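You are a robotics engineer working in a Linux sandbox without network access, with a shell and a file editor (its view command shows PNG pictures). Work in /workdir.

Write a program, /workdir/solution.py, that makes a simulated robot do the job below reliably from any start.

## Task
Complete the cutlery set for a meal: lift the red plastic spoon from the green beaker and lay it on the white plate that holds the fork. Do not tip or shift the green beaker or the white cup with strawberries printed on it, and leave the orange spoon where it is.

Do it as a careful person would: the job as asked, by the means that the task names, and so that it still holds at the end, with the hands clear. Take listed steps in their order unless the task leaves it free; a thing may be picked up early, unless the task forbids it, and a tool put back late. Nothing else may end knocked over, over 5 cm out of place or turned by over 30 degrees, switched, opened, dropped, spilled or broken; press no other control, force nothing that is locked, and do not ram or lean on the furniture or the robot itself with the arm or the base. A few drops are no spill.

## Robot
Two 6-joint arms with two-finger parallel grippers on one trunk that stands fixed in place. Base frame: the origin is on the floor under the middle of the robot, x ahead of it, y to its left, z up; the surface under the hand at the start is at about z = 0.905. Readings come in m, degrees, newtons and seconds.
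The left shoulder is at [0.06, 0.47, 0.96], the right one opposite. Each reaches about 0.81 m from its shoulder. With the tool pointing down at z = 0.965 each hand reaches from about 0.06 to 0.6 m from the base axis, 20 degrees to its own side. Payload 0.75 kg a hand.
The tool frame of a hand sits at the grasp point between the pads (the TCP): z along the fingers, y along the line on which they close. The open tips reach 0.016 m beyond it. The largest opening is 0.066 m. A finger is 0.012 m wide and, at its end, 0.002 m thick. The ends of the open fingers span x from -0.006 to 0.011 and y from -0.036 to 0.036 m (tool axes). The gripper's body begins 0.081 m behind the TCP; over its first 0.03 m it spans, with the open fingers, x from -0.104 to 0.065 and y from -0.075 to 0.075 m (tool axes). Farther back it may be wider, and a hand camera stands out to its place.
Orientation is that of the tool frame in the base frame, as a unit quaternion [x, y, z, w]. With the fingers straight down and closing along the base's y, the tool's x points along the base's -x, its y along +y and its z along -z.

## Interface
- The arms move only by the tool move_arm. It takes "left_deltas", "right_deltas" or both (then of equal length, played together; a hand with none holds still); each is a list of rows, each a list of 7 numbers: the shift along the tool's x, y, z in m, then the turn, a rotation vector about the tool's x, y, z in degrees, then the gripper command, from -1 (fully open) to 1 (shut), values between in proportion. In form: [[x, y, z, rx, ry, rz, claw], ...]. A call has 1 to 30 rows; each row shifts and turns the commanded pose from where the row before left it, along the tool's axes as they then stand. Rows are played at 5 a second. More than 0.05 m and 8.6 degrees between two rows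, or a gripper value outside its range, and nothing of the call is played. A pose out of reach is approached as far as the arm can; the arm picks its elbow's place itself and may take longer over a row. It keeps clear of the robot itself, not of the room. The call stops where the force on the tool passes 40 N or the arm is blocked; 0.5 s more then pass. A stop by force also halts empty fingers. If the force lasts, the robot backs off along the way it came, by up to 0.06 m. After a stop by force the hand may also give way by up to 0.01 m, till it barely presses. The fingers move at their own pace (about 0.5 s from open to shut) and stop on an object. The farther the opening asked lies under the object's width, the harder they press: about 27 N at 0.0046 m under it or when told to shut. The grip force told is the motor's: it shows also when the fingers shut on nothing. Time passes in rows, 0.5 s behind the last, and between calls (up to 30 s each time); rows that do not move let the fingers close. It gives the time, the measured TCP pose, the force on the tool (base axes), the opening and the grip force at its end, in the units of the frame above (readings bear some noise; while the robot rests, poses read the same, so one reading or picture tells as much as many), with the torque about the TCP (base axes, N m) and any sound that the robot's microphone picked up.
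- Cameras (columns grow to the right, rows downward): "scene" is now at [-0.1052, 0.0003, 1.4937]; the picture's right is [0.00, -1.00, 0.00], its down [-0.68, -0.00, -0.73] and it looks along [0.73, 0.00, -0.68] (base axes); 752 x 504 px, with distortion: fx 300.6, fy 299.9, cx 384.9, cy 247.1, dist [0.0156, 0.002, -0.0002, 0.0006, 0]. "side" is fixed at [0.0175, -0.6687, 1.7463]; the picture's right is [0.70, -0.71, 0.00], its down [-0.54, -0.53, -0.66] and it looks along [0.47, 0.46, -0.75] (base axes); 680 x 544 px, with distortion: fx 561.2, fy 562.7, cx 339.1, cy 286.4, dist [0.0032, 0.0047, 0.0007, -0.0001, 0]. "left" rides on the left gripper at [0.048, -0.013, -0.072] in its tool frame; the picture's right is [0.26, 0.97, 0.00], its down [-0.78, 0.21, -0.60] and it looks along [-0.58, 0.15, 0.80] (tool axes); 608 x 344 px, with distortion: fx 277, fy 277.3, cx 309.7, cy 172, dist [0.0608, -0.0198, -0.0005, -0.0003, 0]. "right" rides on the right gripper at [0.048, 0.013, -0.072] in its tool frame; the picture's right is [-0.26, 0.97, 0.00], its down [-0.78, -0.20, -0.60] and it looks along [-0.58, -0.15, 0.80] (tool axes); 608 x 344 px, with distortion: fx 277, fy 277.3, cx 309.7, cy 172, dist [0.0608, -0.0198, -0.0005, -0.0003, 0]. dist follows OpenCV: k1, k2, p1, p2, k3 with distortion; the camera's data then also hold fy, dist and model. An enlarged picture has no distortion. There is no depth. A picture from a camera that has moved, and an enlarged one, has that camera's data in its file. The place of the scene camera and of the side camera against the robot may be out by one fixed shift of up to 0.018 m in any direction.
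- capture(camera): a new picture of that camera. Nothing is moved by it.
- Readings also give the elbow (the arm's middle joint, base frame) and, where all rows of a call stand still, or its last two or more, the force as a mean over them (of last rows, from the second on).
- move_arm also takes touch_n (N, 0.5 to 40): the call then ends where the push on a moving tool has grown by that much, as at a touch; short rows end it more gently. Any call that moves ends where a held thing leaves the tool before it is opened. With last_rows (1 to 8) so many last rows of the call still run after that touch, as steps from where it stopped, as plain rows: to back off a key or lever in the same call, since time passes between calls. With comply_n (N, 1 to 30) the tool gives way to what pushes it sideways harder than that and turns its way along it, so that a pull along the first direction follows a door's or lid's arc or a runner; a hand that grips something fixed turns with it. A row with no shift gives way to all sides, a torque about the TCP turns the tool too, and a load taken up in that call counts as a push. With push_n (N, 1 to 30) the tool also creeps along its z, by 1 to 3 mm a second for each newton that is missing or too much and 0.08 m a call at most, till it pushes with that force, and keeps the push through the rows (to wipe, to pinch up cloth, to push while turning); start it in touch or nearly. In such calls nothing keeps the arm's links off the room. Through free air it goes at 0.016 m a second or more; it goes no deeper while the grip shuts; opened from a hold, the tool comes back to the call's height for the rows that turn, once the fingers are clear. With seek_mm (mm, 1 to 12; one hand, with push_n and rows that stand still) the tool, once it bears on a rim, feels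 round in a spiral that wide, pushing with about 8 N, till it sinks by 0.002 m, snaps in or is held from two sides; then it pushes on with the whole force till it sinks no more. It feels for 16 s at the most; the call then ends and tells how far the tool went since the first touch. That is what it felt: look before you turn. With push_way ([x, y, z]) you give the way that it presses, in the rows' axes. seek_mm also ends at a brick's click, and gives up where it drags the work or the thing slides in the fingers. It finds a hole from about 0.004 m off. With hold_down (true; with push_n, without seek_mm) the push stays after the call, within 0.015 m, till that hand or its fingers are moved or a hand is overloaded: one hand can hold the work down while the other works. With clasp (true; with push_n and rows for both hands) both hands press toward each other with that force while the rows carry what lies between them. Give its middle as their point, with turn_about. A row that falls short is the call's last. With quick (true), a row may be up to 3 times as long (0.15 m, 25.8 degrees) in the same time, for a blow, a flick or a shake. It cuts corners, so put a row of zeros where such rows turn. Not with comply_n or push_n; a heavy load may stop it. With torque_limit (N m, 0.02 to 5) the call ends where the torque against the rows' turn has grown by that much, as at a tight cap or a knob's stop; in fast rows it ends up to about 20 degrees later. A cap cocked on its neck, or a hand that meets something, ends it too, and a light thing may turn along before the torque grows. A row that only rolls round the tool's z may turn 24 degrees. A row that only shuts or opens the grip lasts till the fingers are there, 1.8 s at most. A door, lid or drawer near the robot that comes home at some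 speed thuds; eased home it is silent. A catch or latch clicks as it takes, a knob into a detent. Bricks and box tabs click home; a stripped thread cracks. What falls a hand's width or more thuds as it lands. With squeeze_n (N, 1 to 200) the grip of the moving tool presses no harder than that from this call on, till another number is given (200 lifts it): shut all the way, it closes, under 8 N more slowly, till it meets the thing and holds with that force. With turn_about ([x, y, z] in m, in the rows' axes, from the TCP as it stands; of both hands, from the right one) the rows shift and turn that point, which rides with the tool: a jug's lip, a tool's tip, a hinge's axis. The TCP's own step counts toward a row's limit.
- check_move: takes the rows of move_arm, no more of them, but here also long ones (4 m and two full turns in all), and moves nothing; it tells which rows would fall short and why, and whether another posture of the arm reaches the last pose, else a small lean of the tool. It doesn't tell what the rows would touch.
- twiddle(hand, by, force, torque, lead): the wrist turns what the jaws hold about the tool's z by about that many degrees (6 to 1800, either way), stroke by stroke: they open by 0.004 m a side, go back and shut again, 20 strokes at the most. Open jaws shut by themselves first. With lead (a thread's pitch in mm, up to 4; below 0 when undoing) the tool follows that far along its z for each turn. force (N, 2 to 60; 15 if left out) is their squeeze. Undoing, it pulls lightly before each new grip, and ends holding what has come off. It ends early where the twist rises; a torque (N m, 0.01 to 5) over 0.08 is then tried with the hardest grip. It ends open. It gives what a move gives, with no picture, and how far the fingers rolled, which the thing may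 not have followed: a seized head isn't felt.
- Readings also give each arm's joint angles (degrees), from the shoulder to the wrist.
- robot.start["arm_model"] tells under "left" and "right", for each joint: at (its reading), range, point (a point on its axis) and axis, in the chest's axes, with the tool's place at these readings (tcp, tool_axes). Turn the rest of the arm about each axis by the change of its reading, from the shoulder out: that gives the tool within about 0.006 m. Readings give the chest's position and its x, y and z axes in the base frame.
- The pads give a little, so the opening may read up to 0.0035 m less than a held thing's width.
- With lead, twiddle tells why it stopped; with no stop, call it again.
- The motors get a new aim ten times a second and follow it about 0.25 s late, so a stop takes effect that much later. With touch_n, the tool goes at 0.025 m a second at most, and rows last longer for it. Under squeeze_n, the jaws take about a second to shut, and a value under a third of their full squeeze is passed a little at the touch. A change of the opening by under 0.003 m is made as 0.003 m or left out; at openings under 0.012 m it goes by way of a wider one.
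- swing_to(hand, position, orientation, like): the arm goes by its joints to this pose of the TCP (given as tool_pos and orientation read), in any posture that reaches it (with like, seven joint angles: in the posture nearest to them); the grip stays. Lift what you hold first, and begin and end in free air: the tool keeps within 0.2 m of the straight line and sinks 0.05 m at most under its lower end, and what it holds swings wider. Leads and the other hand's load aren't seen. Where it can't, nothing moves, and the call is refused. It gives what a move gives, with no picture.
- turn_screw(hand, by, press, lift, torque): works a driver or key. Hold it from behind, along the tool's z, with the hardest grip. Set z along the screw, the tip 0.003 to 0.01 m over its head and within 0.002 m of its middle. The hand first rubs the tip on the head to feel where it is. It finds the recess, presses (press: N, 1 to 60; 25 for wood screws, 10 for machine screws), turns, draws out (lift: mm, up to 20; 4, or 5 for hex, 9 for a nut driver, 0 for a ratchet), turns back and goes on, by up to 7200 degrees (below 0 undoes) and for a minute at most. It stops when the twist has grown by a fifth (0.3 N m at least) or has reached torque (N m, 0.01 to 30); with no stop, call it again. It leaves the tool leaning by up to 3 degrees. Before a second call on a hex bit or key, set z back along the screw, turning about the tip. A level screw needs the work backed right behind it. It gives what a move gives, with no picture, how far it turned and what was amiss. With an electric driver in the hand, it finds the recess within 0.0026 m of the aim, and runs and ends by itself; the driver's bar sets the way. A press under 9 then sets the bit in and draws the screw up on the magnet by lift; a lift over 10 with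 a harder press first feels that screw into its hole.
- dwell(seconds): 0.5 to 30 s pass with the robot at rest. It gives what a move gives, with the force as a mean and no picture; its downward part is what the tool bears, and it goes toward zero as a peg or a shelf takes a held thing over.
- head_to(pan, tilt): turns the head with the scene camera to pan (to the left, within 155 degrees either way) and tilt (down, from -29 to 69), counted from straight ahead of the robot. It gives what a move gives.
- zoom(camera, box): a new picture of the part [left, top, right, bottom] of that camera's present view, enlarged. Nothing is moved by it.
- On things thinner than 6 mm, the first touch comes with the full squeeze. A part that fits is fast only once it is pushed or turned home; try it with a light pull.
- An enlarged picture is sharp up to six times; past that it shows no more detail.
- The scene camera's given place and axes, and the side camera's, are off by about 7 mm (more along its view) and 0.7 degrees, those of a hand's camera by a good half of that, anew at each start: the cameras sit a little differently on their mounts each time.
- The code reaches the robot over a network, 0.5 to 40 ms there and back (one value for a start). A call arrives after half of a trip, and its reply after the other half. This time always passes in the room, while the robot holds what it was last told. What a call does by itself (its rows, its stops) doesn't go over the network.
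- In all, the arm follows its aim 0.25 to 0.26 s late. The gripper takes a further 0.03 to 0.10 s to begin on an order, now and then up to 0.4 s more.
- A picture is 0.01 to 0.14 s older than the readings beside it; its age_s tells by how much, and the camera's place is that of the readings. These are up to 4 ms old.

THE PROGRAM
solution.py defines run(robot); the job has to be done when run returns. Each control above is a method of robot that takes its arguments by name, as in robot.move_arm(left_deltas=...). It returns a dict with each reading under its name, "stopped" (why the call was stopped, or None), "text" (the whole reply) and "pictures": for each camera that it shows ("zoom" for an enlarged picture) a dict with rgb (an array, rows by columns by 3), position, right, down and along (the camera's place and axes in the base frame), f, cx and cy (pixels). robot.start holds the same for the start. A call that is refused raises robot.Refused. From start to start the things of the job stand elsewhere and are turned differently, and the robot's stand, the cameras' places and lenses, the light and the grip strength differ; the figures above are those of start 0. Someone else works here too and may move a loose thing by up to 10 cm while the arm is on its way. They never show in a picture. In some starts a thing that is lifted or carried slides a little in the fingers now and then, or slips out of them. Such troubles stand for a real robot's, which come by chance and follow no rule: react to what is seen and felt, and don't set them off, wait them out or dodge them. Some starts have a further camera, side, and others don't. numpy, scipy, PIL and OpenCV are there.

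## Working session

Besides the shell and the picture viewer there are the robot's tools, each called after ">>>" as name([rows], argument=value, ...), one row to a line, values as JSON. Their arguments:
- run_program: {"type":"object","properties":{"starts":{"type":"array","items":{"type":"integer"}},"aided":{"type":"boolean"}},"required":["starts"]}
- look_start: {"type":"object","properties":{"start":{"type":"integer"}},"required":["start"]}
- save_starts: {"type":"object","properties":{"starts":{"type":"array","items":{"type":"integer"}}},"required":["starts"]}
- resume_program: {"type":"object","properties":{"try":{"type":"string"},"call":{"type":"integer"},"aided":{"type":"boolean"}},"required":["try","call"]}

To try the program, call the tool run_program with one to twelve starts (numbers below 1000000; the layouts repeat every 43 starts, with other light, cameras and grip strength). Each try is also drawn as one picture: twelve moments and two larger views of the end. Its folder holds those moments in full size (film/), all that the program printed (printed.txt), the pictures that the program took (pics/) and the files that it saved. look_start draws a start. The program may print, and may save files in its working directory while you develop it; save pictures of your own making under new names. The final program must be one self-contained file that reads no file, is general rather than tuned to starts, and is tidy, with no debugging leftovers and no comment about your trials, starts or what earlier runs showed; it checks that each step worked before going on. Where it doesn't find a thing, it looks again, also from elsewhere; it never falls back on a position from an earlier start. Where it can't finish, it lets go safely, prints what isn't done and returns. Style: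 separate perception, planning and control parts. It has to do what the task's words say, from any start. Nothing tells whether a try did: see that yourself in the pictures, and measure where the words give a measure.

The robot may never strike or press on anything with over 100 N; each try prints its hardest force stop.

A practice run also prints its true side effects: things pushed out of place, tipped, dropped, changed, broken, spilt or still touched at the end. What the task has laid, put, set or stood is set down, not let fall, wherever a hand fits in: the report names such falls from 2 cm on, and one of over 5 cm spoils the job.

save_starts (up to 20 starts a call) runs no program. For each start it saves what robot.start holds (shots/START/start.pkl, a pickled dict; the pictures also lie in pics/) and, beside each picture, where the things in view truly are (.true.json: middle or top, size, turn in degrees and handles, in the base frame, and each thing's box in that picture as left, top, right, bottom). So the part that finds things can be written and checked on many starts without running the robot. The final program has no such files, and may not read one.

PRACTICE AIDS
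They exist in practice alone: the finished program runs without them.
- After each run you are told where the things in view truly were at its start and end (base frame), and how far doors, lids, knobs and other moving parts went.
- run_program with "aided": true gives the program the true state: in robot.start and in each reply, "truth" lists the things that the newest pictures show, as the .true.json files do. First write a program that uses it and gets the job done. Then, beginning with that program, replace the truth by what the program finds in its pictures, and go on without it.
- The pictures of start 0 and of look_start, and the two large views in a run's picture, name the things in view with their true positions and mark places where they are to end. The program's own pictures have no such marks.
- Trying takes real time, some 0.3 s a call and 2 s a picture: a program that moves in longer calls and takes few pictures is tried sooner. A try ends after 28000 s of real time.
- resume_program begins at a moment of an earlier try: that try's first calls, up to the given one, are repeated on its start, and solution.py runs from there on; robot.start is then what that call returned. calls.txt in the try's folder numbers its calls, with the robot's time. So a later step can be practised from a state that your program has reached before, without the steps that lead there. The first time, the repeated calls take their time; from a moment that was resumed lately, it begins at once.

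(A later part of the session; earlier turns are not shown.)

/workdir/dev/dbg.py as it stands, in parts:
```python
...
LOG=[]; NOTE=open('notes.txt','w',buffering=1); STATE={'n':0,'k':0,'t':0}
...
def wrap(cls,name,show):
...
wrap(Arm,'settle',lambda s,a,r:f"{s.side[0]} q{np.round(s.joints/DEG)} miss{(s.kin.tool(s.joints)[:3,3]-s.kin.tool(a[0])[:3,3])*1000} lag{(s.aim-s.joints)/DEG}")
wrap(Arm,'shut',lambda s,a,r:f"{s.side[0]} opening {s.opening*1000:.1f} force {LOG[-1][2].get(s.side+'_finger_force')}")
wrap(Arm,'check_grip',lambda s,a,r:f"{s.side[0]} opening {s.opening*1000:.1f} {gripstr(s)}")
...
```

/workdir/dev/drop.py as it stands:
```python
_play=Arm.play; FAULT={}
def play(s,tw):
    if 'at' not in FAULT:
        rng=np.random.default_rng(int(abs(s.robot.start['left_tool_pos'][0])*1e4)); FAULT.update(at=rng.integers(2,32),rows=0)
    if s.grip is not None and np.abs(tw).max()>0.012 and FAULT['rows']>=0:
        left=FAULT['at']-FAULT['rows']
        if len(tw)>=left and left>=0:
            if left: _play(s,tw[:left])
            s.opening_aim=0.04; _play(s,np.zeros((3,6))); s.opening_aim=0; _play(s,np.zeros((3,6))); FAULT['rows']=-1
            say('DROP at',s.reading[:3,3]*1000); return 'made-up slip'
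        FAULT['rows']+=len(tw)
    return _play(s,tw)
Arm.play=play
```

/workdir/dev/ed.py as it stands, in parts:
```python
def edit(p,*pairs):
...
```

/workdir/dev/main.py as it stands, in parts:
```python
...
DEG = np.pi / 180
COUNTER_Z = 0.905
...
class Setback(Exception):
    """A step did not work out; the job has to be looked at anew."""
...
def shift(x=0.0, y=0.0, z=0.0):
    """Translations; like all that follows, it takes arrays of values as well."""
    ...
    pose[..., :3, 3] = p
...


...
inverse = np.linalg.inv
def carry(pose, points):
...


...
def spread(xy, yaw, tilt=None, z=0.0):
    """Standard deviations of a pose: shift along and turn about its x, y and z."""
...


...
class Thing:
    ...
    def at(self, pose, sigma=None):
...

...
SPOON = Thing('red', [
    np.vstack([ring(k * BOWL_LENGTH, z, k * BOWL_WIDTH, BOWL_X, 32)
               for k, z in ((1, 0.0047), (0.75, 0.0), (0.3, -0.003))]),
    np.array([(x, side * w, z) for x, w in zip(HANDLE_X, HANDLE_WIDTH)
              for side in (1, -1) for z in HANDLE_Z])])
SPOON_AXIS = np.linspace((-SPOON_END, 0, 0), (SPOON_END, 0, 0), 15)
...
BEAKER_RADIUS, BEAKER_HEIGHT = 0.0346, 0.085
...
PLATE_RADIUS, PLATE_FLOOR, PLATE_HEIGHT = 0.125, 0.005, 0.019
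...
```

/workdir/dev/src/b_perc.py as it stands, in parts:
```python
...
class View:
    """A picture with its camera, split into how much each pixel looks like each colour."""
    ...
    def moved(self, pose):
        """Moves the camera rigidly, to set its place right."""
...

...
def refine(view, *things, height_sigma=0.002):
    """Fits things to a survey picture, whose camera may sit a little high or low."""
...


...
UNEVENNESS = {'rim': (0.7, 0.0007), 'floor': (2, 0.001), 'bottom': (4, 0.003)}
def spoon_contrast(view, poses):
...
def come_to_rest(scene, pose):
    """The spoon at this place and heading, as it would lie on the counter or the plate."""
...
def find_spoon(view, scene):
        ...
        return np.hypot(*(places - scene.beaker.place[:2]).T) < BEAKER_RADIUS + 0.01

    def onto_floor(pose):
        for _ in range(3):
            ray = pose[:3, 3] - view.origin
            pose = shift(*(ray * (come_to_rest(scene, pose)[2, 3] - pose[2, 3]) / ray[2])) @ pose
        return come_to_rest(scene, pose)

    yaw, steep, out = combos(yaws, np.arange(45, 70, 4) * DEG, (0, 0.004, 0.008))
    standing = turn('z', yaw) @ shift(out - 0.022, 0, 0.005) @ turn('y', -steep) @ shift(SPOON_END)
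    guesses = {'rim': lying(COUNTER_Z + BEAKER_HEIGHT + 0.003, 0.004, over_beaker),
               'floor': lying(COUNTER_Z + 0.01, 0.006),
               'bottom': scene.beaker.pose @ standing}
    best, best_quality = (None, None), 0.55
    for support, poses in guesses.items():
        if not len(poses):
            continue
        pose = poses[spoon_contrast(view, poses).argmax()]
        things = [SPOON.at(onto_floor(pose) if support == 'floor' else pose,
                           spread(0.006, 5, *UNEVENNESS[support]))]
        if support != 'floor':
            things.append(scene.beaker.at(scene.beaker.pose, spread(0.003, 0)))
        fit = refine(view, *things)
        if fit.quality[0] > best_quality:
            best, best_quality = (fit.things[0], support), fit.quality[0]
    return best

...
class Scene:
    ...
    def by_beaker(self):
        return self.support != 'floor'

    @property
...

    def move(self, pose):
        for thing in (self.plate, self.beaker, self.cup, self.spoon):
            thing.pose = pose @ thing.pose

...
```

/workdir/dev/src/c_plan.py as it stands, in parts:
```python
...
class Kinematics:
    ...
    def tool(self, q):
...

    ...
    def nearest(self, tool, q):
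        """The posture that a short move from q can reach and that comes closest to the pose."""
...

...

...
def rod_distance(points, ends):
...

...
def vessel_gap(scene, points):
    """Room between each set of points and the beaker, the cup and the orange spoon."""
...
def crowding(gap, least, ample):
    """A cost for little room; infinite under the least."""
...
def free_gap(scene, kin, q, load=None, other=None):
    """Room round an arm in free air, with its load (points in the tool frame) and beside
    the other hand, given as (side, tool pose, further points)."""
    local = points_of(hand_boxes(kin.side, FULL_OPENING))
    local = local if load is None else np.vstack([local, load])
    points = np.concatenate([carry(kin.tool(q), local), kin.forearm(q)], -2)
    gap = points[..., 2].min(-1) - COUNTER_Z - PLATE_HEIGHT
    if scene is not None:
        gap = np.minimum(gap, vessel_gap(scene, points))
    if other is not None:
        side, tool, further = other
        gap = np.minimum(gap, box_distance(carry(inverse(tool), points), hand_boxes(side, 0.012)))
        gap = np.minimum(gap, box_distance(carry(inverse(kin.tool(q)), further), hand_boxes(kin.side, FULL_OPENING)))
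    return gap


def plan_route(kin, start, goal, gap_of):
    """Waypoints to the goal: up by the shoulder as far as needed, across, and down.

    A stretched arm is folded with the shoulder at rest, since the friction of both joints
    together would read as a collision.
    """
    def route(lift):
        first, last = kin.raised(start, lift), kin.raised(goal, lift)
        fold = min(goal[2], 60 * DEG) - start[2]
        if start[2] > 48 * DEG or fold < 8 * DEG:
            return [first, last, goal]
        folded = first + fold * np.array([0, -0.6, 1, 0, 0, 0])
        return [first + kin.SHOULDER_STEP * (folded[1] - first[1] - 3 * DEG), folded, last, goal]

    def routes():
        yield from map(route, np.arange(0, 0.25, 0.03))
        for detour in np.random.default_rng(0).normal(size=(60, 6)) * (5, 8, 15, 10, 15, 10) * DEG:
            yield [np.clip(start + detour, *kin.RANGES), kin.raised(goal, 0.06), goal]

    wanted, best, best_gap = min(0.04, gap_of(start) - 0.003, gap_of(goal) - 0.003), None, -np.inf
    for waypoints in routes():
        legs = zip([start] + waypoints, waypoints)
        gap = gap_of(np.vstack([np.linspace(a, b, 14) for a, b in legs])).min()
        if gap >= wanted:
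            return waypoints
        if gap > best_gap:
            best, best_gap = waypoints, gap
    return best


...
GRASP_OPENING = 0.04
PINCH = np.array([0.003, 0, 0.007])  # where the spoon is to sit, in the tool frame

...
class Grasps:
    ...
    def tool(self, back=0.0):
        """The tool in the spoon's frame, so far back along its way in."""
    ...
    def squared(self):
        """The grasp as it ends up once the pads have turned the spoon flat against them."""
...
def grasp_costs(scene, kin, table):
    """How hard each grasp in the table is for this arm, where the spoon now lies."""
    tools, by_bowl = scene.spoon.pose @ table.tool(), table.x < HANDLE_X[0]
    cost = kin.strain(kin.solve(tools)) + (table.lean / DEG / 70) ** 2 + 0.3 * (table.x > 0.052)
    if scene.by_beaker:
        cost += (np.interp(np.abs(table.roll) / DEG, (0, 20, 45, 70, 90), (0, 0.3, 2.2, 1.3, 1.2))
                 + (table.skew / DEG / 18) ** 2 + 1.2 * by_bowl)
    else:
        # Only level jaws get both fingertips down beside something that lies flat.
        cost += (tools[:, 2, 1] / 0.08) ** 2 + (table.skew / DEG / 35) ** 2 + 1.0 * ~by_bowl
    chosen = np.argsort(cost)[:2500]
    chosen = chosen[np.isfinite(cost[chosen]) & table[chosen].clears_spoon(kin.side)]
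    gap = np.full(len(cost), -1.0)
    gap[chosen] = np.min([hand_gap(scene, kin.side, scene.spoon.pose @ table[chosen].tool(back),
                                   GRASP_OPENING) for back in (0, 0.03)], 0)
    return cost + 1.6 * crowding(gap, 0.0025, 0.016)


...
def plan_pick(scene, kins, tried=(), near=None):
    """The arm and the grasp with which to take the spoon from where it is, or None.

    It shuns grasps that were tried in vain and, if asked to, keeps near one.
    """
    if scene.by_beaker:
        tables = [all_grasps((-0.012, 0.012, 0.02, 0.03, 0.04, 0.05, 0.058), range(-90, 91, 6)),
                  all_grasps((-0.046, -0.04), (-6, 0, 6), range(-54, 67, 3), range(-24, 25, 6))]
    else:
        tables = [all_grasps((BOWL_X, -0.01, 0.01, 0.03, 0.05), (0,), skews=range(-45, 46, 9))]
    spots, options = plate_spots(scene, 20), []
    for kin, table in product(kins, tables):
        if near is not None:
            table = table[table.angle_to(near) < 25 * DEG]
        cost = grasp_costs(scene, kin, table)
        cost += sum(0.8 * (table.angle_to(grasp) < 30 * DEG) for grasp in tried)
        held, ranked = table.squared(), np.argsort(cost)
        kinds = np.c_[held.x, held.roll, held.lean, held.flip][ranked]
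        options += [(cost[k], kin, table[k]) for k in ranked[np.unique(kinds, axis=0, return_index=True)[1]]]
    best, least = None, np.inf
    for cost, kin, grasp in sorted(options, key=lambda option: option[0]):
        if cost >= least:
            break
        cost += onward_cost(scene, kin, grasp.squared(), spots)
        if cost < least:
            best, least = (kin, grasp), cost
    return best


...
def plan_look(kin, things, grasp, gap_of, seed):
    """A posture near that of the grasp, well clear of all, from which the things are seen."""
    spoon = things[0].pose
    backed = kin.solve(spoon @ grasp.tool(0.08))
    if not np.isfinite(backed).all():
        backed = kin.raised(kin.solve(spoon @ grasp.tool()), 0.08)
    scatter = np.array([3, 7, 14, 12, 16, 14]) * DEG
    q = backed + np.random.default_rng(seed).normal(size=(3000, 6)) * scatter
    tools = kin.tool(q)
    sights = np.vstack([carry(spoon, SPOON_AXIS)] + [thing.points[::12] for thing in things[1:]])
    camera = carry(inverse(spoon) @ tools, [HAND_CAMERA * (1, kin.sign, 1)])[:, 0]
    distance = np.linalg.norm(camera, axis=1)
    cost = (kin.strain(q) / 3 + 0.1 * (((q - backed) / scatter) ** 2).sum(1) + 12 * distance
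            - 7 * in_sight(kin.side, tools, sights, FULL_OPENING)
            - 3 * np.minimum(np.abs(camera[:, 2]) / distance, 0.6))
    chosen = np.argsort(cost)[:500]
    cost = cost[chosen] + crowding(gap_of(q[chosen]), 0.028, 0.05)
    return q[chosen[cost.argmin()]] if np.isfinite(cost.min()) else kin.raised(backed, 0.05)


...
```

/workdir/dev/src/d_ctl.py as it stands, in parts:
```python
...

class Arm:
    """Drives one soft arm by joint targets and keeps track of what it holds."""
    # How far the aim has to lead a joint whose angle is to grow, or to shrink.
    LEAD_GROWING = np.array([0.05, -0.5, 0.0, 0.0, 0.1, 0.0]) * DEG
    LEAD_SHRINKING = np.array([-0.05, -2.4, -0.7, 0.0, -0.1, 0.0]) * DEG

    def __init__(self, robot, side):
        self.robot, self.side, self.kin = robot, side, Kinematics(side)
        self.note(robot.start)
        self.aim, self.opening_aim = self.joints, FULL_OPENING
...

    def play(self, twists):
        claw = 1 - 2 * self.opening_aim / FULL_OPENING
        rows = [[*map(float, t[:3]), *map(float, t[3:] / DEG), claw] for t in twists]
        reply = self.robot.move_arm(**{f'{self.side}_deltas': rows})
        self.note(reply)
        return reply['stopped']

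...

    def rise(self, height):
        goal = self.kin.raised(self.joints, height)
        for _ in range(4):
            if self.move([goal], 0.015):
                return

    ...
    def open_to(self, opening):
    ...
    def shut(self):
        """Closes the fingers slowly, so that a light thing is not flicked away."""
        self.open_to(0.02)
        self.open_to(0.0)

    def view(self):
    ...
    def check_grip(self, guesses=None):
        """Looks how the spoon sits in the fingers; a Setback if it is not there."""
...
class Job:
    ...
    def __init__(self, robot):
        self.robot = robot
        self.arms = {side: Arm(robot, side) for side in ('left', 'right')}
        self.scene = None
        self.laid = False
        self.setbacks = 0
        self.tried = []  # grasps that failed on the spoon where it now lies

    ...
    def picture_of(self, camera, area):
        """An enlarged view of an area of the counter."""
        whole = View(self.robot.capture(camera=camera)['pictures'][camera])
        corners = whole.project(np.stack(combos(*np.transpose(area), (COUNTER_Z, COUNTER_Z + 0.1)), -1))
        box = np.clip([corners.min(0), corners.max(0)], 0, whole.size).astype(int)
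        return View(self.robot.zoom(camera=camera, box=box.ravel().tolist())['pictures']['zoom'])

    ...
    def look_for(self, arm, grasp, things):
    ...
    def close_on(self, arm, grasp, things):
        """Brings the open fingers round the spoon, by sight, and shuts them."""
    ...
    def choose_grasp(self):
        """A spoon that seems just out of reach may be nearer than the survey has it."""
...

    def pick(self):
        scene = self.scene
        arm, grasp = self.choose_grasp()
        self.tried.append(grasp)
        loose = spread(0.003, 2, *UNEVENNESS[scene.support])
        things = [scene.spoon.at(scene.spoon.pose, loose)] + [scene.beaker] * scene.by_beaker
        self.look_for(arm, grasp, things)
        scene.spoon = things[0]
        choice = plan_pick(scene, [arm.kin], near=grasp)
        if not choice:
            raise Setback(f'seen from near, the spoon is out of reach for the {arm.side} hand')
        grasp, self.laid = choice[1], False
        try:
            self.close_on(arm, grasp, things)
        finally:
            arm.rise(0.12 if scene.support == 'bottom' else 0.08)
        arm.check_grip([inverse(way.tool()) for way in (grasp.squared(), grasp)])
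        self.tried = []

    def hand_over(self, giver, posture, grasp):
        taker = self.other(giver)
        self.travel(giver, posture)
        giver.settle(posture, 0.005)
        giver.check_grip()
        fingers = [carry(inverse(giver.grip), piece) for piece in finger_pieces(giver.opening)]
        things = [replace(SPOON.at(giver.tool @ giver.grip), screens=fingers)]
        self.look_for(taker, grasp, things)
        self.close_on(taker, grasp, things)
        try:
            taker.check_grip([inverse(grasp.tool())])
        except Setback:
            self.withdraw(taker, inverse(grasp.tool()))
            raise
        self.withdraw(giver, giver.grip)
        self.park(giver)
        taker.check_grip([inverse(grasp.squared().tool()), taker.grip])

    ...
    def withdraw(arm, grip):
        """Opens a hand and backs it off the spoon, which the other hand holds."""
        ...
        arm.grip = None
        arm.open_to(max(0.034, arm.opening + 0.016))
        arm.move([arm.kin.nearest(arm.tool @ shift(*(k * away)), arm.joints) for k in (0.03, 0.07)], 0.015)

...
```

View /workdir/dev/m2.png

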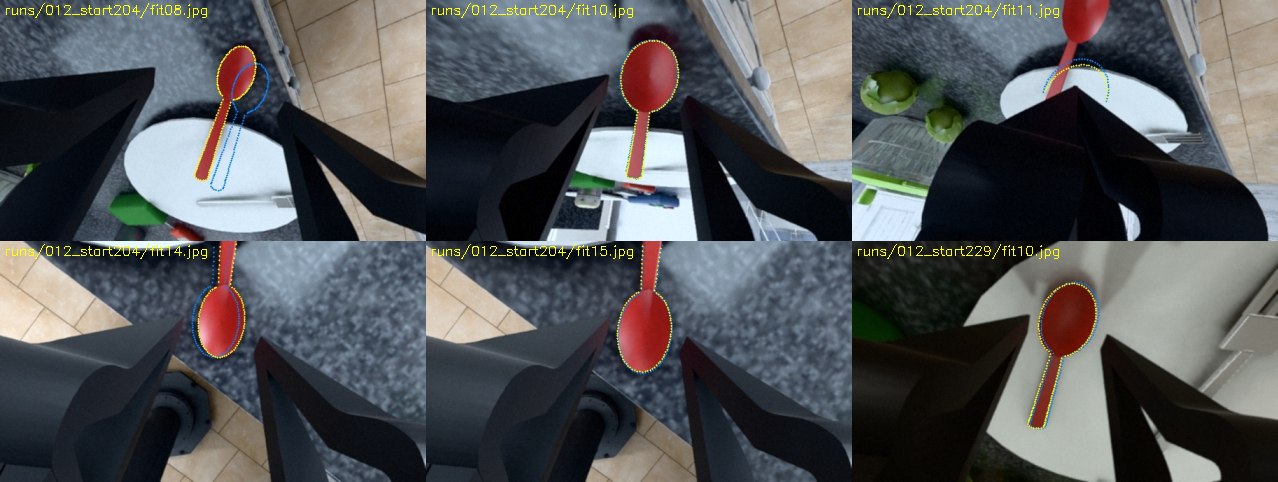

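```bash
cd /workdir && python3 - <<'E'
import sys; sys.path.insert(0,'dev'); from ed import edit
edit('b_perc.py',
(("    def onto_floor","    yaw, steep, out"),'''    def along_ray(pose, z):
        ray = pose[:3, 3] - view.origin
        return shift(*(ray * (z - pose[2, 3]) / ray[2])) @ pose

    def ways_to_lie(pose):
        """On top of whatever is there, or flat on the counter and under the plate's rim."""
        flat = along_ray(pose, COUNTER_Z + 0.003)
        for _ in range(3):
            pose = come_to_rest(scene, along_ray(pose, come_to_rest(scene, pose)[2, 3]))
        apart = np.linalg.norm(carry(flat, SPOON_AXIS) - scene.plate.place, axis=1).min()
        return [pose] + [flat] * bool(PLATE_RADIUS - 0.04 < apart < PLATE_RADIUS + 0.01)

'''),
(("        pose = poses[spoon_contrast(view, poses).argmax()]\n        things","    return best\n"),'''        guess = poses[spoon_contrast(view, poses).argmax()]
        for pose in ways_to_lie(guess) if support == 'floor' else [guess]:
            things = [scene.spoon_at(pose, spread(0.006, 5, *UNEVENNESS[support]))]
            if support != 'floor':
                things.append(scene.beaker.at(scene.beaker.pose, spread(0.003, 0)))
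            fit = refine(view, *things)
            if fit.quality[0] > best_quality:
                best, best_quality = (fit.things[0], support), fit.quality[0]
'''),
("        return self.support != 'floor'\n","        return self.support in ('rim', 'bottom')\n"),
("    def move(self, pose):\n        for thing in (self.plate",'''    def spoon_at(self, pose, sigma):
        """The spoon at this pose; where it lies on the counter, the plate may hide part of it."""
        screens = [carry(inverse(pose), self.plate.points)] * bool(pose[2, 3] < COUNTER_Z + PLATE_FLOOR)
        return replace(SPOON.at(pose, sigma), screens=screens)

    def move(self, pose):
        for thing in (self.plate'''),
)
edit('c_plan.py',
("        gap = np.minimum(gap, vessel_gap(scene, points))\n","        gap = np.minimum(gap, vessel_gap(scene, points))\n        if scene.by_beaker:\n            gap = np.minimum(gap, rod_distance(points, carry(scene.spoon.pose, SPOON_AXIS[[0, -1]])).min(-1))\n"),
("range(-90, 91, 6)),","EDGE_ROLLS + FACE_ROLLS),"),
("        cost += (np.interp(np.abs(table.roll) / DEG, (0, 20, 45, 70, 90), (0, 0.3, 2.2, 1.3, 1.2))\n",
 "        cost += (1.2 * (np.abs(table.roll) > 45 * DEG) + ((table.roll - table.squared().roll) / DEG / 24) ** 2\n"),
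("PINCH = np.array","# Between these two ranges the jaws would flip the spoon over, and the spoon would kick the beaker.\nEDGE_ROLLS, FACE_ROLLS = [*range(-24, 25, 6)], [*range(-90, -59, 6), *range(60, 91, 6)]\nPINCH = np.array"),
("crowding(gap_of(q[chosen]), 0.028, 0.05)","crowding(gap_of(q[chosen]), 0.035, 0.06)"),
)
edit('d_ctl.py',
("    def play(self, twists):","    def play(self, twists, **options):"),
("self.robot.move_arm(**{f'{self.side}_deltas': rows})","self.robot.move_arm(**{f'{self.side}_deltas': rows}, **options)"),
("""        self.open_to(0.02)
        self.open_to(0.0)
""","""        self.opening_aim = 0.0
        self.play(np.zeros((8, 6)), squeeze_n=GENTLE_SQUEEZE)
        self.play(np.zeros((3, 6)), squeeze_n=FULL_SQUEEZE)
"""),
("class Arm:\n","GENTLE_SQUEEZE, FULL_SQUEEZE = 4, 200\n\n\nclass Arm:\n"),
("        self.laid = False\n        self.setbacks","        self.survey_shift = np.zeros(2)  # what the hands have learnt of the fixed cameras' error\n        self.laid = False\n        self.setbacks"),
("        return View(self.robot.zoom(camera=camera, box=box.ravel().tolist())['pictures']['zoom'])","        picture = self.robot.zoom(camera=camera, box=box.ravel().tolist())['pictures']['zoom']\n        return View(picture).moved(shift(*self.survey_shift))"),
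(("    def pick(self):","    def hand_over"),'''    def pick(self):
        scene, surveyed = self.scene, self.scene.spoon.place
        arm, grasp = self.choose_grasp()
        self.tried.append(grasp)
        things = [scene.spoon.at(scene.spoon.pose, spread(0.003, 2, *UNEVENNESS[scene.support])),
                  scene.beaker if scene.by_beaker else scene.plate.at(scene.plate.pose, spread(0.004, 0))]
        self.look_for(arm, grasp, things)
        scene.spoon = things[0]
        choice = plan_pick(scene, [arm.kin], near=grasp)
        if not choice:
            raise Setback(f'seen from near, the spoon is out of reach for the {arm.side} hand')
        grasp, self.laid = choice[1], False
        try:
            self.close_on(arm, grasp, things)
            if scene.support == 'bottom':
                middle = scene.beaker.place - carry(things[0].pose, SPOON_AXIS)[0]
                arm.slide(np.r_[middle[:2], BEAKER_HEIGHT])
        finally:
            arm.rise(0.08)
        reached = carry(inverse(arm.kin.correction), [scene.spoon.place])[0]
        self.survey_shift += (reached - surveyed)[:2]
        scene.move(shift(*(reached - scene.spoon.place)[:2]))
        arm.check_grip([inverse(way.tool()) for way in (grasp.squared(), grasp)])
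        scene.support, self.tried = 'hand', []

'''),
("        arm.move([arm.kin.nearest(arm.tool @ shift(*(k * away)), arm.joints) for k in (0.03, 0.07)], 0.015)","        arm.slide(0.07 * arm.tool[:3, :3] @ away)"),
("    def rise(self, height):",'''    def slide(self, way):
        """Shifts the hand along a straight line, as well as the joints' ranges allow."""
        self.move([self.kin.nearest(shift(*(k * way)) @ self.tool, self.joints) for k in (0.3, 0.6, 1)], 0.015)

    def rise(self, height):'''),
)
edit('../dbg.py',("wrap(Arm,'shut',lambda s,a,r:f\"{s.side[0]} opening","wrap(Arm,'shut',lambda s,a,r:f\"{s.side[0]} first {LOG[-2][2][s.side+'_opening']} {LOG[-2][2]['time_s']-[l for l in LOG[:-2] if 'time_s' in l[2]][-1][2]['time_s']:.1f}s opening"))
edit('../drop.py',("def play(s,tw):","def play(s,tw,**k):"),("return _play(s,tw)","return _play(s,tw,**k)"))
E
python3 dev/build.py dbg.py; export OMP_NUM_THREADS=1; (python3 dev/t4.py $(seq 0 21) > dev/tmp/a.txt &  python3 dev/t4.py $(seq 22 42) > dev/tmp/b.txt; wait); cat dev/tmp/a.txt dev/tmp/b.txt | sed 's/ q\[.*//; s/ at\[.*//; s/ lay inf//' | tr -s ' '
```

```text
 0 r x 30 r 0 a -42 f0 s0 el 57 gap 12 2s h1.2 >l x 60 r 0 a 27 f0 s0 gap15
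 1 r x 50 r -78 a 0 f0 s0 el 85 gap 17 1s h0.9 >l x -12 r 0 a -27 f0 s0 gap31
 2 l x 50 r 0 a 18 f0 s0 el 54 gap 47 1s lay 0.2 el74 yaw179 roll-0
 3 l x 30 r 24 a -24 f1 s0 el 50 gap 21 1s lay 0.2 el65 yaw-1 roll-0
 4 r x 50 r 0 a 42 f0 s0 el 78 gap 44 3s h0.7 >l x -4 r 0 a -27 f0 s0 gap36
 5 r x 20 r -66 a -18 f1 s0 el 50 gap 8 1s h0.6 >l x 60 r 0 a 27 f0 s0 gap23
 6 r x 50 r -6 a 54 f0 s0 el 50 gap 21 2s h0.4 >l x 4 r 0 a -18 f0 s0 gap30
 7 l x 50 r -6 a 24 f0 s0 el 52 gap 46 2s lay 0.2 el80 yaw179 roll0
 8 l x 20 r -78 a -6 f0 s0 el 72 gap 10 1s lay 3.8 h8.4 el53 yaw-171 roll-60
 9 r x 50 r 0 a 42 f0 s0 el100 gap 45 3s h0.7 >l x -4 r 0 a -27 f0 s0 gap36
10 l x 50 r -18 a 42 f0 s0 el 48 gap 45 1s lay 0.4 el96 yaw179 roll0
11 r x 20 r 78 a -18 f1 s0 el 53 gap 9 1s h0.5 >l x 60 r 0 a 27 f0 s0 gap23
12 r x 50 r -12 a 42 f0 s0 el 66 gap 15 2s h0.7 >l x -4 r 0 a -27 f0 s0 gap36
13 r x 50 r 0 a 42 f0 s0 el 75 gap 45 2s h0.6 >l x -4 r 0 a -27 f0 s0 gap36
14 l x -46 r 0 a -39 f1 s-6 el 37 gap 4 1s lay 0.5 el82 yaw-1 roll0
15 r x 50 r 0 a 42 f0 s0 el 99 gap 22 3s h0.7 >l x -4 r 0 a -27 f0 s0 gap36
16 l x 58 r -12 a 42 f0 s0 el 48 gap 52 1s lay 0.3 el88 yaw179 roll0
17 r x 40 r 0 a 42 f0 s0 el100 gap 17 3s lay 7.2 h0.7 >l x -12 r 0 a -27 f0 s0 gap34
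18 l x 30 r 66 a 0 f1 s0 el 54 gap 21 2s lay 3.3 el49 yaw-1 roll60
19 r x -40 r 0 a -54 f1 s12 el 47 gap 4 0s h0.4 >l x 60 r 0 a 27 f0 s0 gap58
20 r x -40 r 0 a -54 f1 s0 el 53 gap 4 0s h1.5 >l x 60 r 0 a 45 f0 s0 gap80
21 r x 50 r -78 a -12 f0 s0 el 59 gap 16 1s h1.2 >l x -12 r 0 a -27 f0 s0 gap21
22 r x 50 r -78 a 0 f0 s0 el 91 gap 17 2s h0.9 >l x -12 r -10 a -18 f1 s0 gap23
23 r x 20 r -78 a -6 f0 s0 el 50 gap 11 1s h0.9 >l x 60 r 0 a 27 f0 s0 gap21
24 r x -40 r 0 a -51 f1 s0 el 51 gap 4 1s h0.1 >l x 60 r 0 a 18 f0 s0 gap34
25 r x 50 r 0 a 36 f1 s0 el 78 gap 45 4s h1.2 >l x -12 r 0 a -27 f0 s0 gap31
26 r x 50 r 0 a 42 f0 s0 el 75 gap 44 3s h1.2 >l x -12 r 0 a -27 f0 s0 gap44
27 l x 50 r 12 a 42 f0 s0 el 53 gap 45 1s lay 0.4 el74 yaw179 roll0
28 l x 40 r -6 a 24 f0 s0 el 55 gap 36 1s lay 0.2 el77 yaw179 roll0
29 l x 40 r 78 a -18 f1 s0 el 80 gap 15 3s lay 3.2 el70 yaw-1 roll60
30 l x 50 r 24 a 24 f0 s0 el 50 gap 45 1s lay 0.2 el80 yaw179 roll0
31 r x -40 r 0 a -48 f1 s0 el 51 gap 5 0s lay 6.7 h0.2 >l x 60 r 0 a 18 f0 s0 gap27
32 r x 50 r 0 a 36 f1 s0 el 93 gap 45 4s h0.9 >l x -12 r 0 a -27 f0 s0 gap31
33 r x 50 r -78 a 0 f0 s0 el 99 gap 17 4s h0.7 >l x -12 r 0 a -18 f1 s0 gap25
34 r x 50 r -66 a -6 f1 s0 el 47 gap 17 1s h0.5 >l x -12 r 10 a -18 f1 s0 gap28
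35 l x 40 r 0 a 30 f0 s0 el 56 gap 36 1s lay 0.2 el73 yaw179 roll0
36 r x 50 r 0 a 42 f0 s0 el 76 gap 25 1s h0.5 >l x -4 r 0 a -27 f0 s0 gap36
37 l x 50 r 6 a 36 f0 s0 el 53 gap 45 1s lay 0.2 el91 yaw179 roll0
38 r x 20 r -66 a -18 f1 s0 el 56 gap 10 1s h0.6 >l x 60 r 0 a 27 f0 s0 gap23
39 l x 40 r 0 a 24 f0 s0 el 55 gap 37 1s lay 0.2 el77 yaw179 roll0
40 l x 50 r 24 a 42 f0 s0 el 44 gap 44 1s lay 0.4 el96 yaw179 roll0
41 r x 30 r -24 a -42 f0 s0 el 41 gap 6 1s h1.1 >l x 60 r 0 a 27 f0 s0 gap15
42 r x 20 r 0 a -42 f0 s0 el 50 gap 10 2s h0.5 >l x 60 r 0 a 27 f0 s0 gap21
```

```bash
cd /workdir && wc -l dev/src/* solution.py && cat dev/src/a_head.py && cat dev/build.py
```

```text
   172 dev/src/a_head.py
   449 dev/src/b_perc.py
   394 dev/src/c_plan.py
   458 dev/src/d_ctl.py
  1539 solution.py
  3012 total
"""Lift the red spoon off the green beaker and lay it on the plate, beside the fork.

Perception fits outlines of the things to pictures; planning samples grasps, hand-overs
and places and checks them for reach and clearance; control drives the soft arms by joint
targets and corrects them by the hand cameras. Poses are 4x4 matrices, in m and radians.
"""
from dataclasses import dataclass, replace
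from itertools import product

import cv2
import numpy as np
from scipy.ndimage import map_coordinates
from scipy.optimize import least_squares
from scipy.spatial.transform import Rotation

DEG = np.pi / 180
COUNTER_Z = 0.905
OTHER_SIDE = {'left': 'right', 'right': 'left'}


class Setback(Exception):
    """A step did not work out; the job has to be looked at anew."""


# ======================================================================================
# Geometry and the shapes of things
# ======================================================================================

def shift(x=0.0, y=0.0, z=0.0):
    """Translations; like all that follows, it takes arrays of values as well."""
    p = np.stack(np.broadcast_arrays(x, y, z), -1)
    pose = np.tile(np.eye(4), p.shape[:-1] + (1, 1))
    pose[..., :3, 3] = p
    return pose


def turn(axis, angle):
    i, j = {'x': (1, 2), 'y': (2, 0), 'z': (0, 1)}[axis]
    pose = np.tile(np.eye(4), np.shape(angle) + (1, 1))
    pose[..., i, i] = pose[..., j, j] = np.cos(angle)
    pose[..., j, i] = np.sin(angle)
    pose[..., i, j] = -np.sin(angle)
    return pose


def motion(twist):
    """The pose for a shift and a rotation vector."""
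    pose = shift(*twist[:3])
    pose[:3, :3] = Rotation.from_rotvec(twist[3:]).as_matrix()
    return pose


def twist_of(pose):
    return np.r_[pose[:3, 3], Rotation.from_matrix(pose[:3, :3]).as_rotvec()]


inverse = np.linalg.inv


def carry(pose, points):
    return np.asarray(points) @ np.swapaxes(pose[..., :3, :3], -1, -2) + pose[..., None, :3, 3]


def combos(*values):
    """All combinations of the values, as one flat array for each argument."""
    return [a.ravel() for a in np.meshgrid(*values, indexing='ij')]


def spread(xy, yaw, tilt=None, z=0.0):
    """Standard deviations of a pose: shift along and turn about its x, y and z."""
    tilt = 0.0 if tilt is None else tilt
    return np.maximum([xy, xy, z, tilt * DEG, tilt * DEG, yaw * DEG], 1e-5)


def ring(rx, z, ry=None, x=0.0, count=48):
    a = np.linspace(0, 2 * np.pi, count, endpoint=False)
    return np.c_[x + rx * np.cos(a), (ry or rx) * np.sin(a), np.full(count, z)]


@dataclass
class Thing:
    """Convex pieces of one colour, with a pose and how well that is known."""
    colour: str
    pieces: list
    pose: np.ndarray = None
    sigma: np.ndarray = None
    screens: tuple = ()  # pieces that go with it and may hide it, such as fingers that hold it

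    def at(self, pose, sigma=None):
        return replace(self, pose=pose, sigma=spread(0, 0) if sigma is None else sigma)

    @property
    def place(self):
        return self.pose[:3, 3]

    @property
    def points(self):
        return carry(self.pose, np.vstack(self.pieces))


# The spoon's x runs from the bowl to the handle's end, its z out of the bowl's hollow.
SPOON_END, BOWL_X, BOWL_LENGTH, BOWL_WIDTH = 0.073, -0.052, 0.023, 0.015
HANDLE_X, HANDLE_WIDTH = (-0.031, 0.0673, 0.0712, SPOON_END), (0.0036, 0.0076, 0.0061, 0.0027)
HANDLE_Z = (-0.0013, 0.0002)
SPOON = Thing('red', [
    np.vstack([ring(k * BOWL_LENGTH, z, k * BOWL_WIDTH, BOWL_X, 32)
               for k, z in ((1, 0.0047), (0.75, 0.0), (0.3, -0.003))]),
    np.array([(x, side * w, z) for x, w in zip(HANDLE_X, HANDLE_WIDTH)
              for side in (1, -1) for z in HANDLE_Z])])
SPOON_AXIS = np.linspace((-SPOON_END, 0, 0), (SPOON_END, 0, 0), 15)
SPOON_UNDERSIDE = np.array([(BOWL_X, 0, -0.003)] + [(x, 0, HANDLE_Z[0]) for x in np.linspace(-0.03, SPOON_END, 21)])
SPOON_WEIGHT = (-0.015, 0, 0)  # its centre of mass
BEAKER_RADIUS, BEAKER_HEIGHT = 0.0346, 0.085
BEAKER = Thing('green', [np.vstack([ring(BEAKER_RADIUS, BEAKER_HEIGHT), ring(0.0266, 0.0)])])
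CUP_RADIUS, CUP_HEIGHT = 0.049, 0.1
CUP = Thing('white', [np.vstack([ring(CUP_RADIUS, CUP_HEIGHT), ring(0.047, 0.012), ring(0.04, 0.0)])])
ORANGE_SPOON = np.array([[0.036, 0, 0.09], [0.058, 0, 0.141]])  # its free end, in the cup's frame
PLATE_RADIUS, PLATE_FLOOR, PLATE_HEIGHT = 0.125, 0.005, 0.019
PLATE = Thing('white', [np.vstack([ring(PLATE_RADIUS, PLATE_HEIGHT, count=96), ring(0.07, 0.0)])])

FULL_OPENING, FINGER_END = 0.066, 0.016


def finger(opening, side, depths):
    """Corners of a finger's cross-sections, in the tool frame."""
    corners = []
    for z in depths:
        low, high, thick = (np.interp(z, (-0.081, -0.05, -0.02, FINGER_END), v) for v in (
            (-0.018, -0.028, -0.012, -0.002), (0.014, 0.022, 0.015, 0.009), (0.028, 0.028, 0.02, 0.001)))
        corners += product((low, (low + high) / 2, high),
                           (side * opening / 2, side * (opening / 2 + thick)), (z,))
    return np.array(corners)


def fingertips(opening):
    return np.vstack([finger(opening, side, [FINGER_END]) for side in (1, -1)])


def finger_pieces(opening):
    return [finger(opening, side, depths) for side in (1, -1)
            for depths in ((FINGER_END, -0.02), (-0.02, -0.06))]


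def finger_edge(opening, side):
    """The line round a fingertip that the hand camera sees."""
    return (np.array([[0.015, 0.02, -0.02], [0.0089, 0.0002, FINGER_END], [-0.0014, 0.0001, FINGER_END],
                      [-0.0139, 0.0034, -0.02]]) + (0, opening / 2, 0)) * (1, side, 1)


def hand_boxes(side, opening):
    """Boxes (low corner, high corner) that enclose a gripper: its body, then its fingers."""
    camera_y = sorted((0, 0.028 if side == 'right' else -0.028))
    boxes = [((-0.03, -0.075, -0.111), (0.03, 0.075, -0.081)),
             ((0.036, camera_y[0], -0.095), (0.065, camera_y[1], -0.064)),
             ((-0.11, -0.022, -0.135), (-0.06, 0.022, -0.09)),
             ((-0.06, -0.035, -0.16), (0.06, 0.035, -0.1)),
             ((-0.03, -0.03, -0.24), (0.03, 0.03, -0.16))]
    cuts = (-0.081, -0.05, -0.032, -0.018, -0.008, 0, 0.006, 0.012, FINGER_END)
    for (back, front), sign in product(zip(cuts, cuts[1:]), (1, -1)):
        section = finger(opening, sign, [(back + front) / 2])
        boxes.append(((*section.min(0)[:2], back), (*section.max(0)[:2], front)))
    return np.array(boxes)


BODY_BOXES = 5


def points_of(boxes, step=0.026):
    return np.vstack([np.stack(combos(*(np.linspace(a, b, int((b - a) / step) + 2)
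                                        for a, b in zip(*box))), -1) for box in boxes])


import glob,sys
src=''.join(open(f).read() for f in sorted(glob.glob('/workdir/dev/src/[a-y]_*.py')))
open('/workdir/dev/main.py','w').write(src.rstrip()+'\n')
if len(sys.argv)>1:
    tail=''.join(open('/workdir/dev/'+f).read() for f in sys.argv[1:] if f!='clean')
    open('/workdir/solution.py','w').write(src.rstrip()+'\n'+('\n\n'+tail if tail else ''))
```

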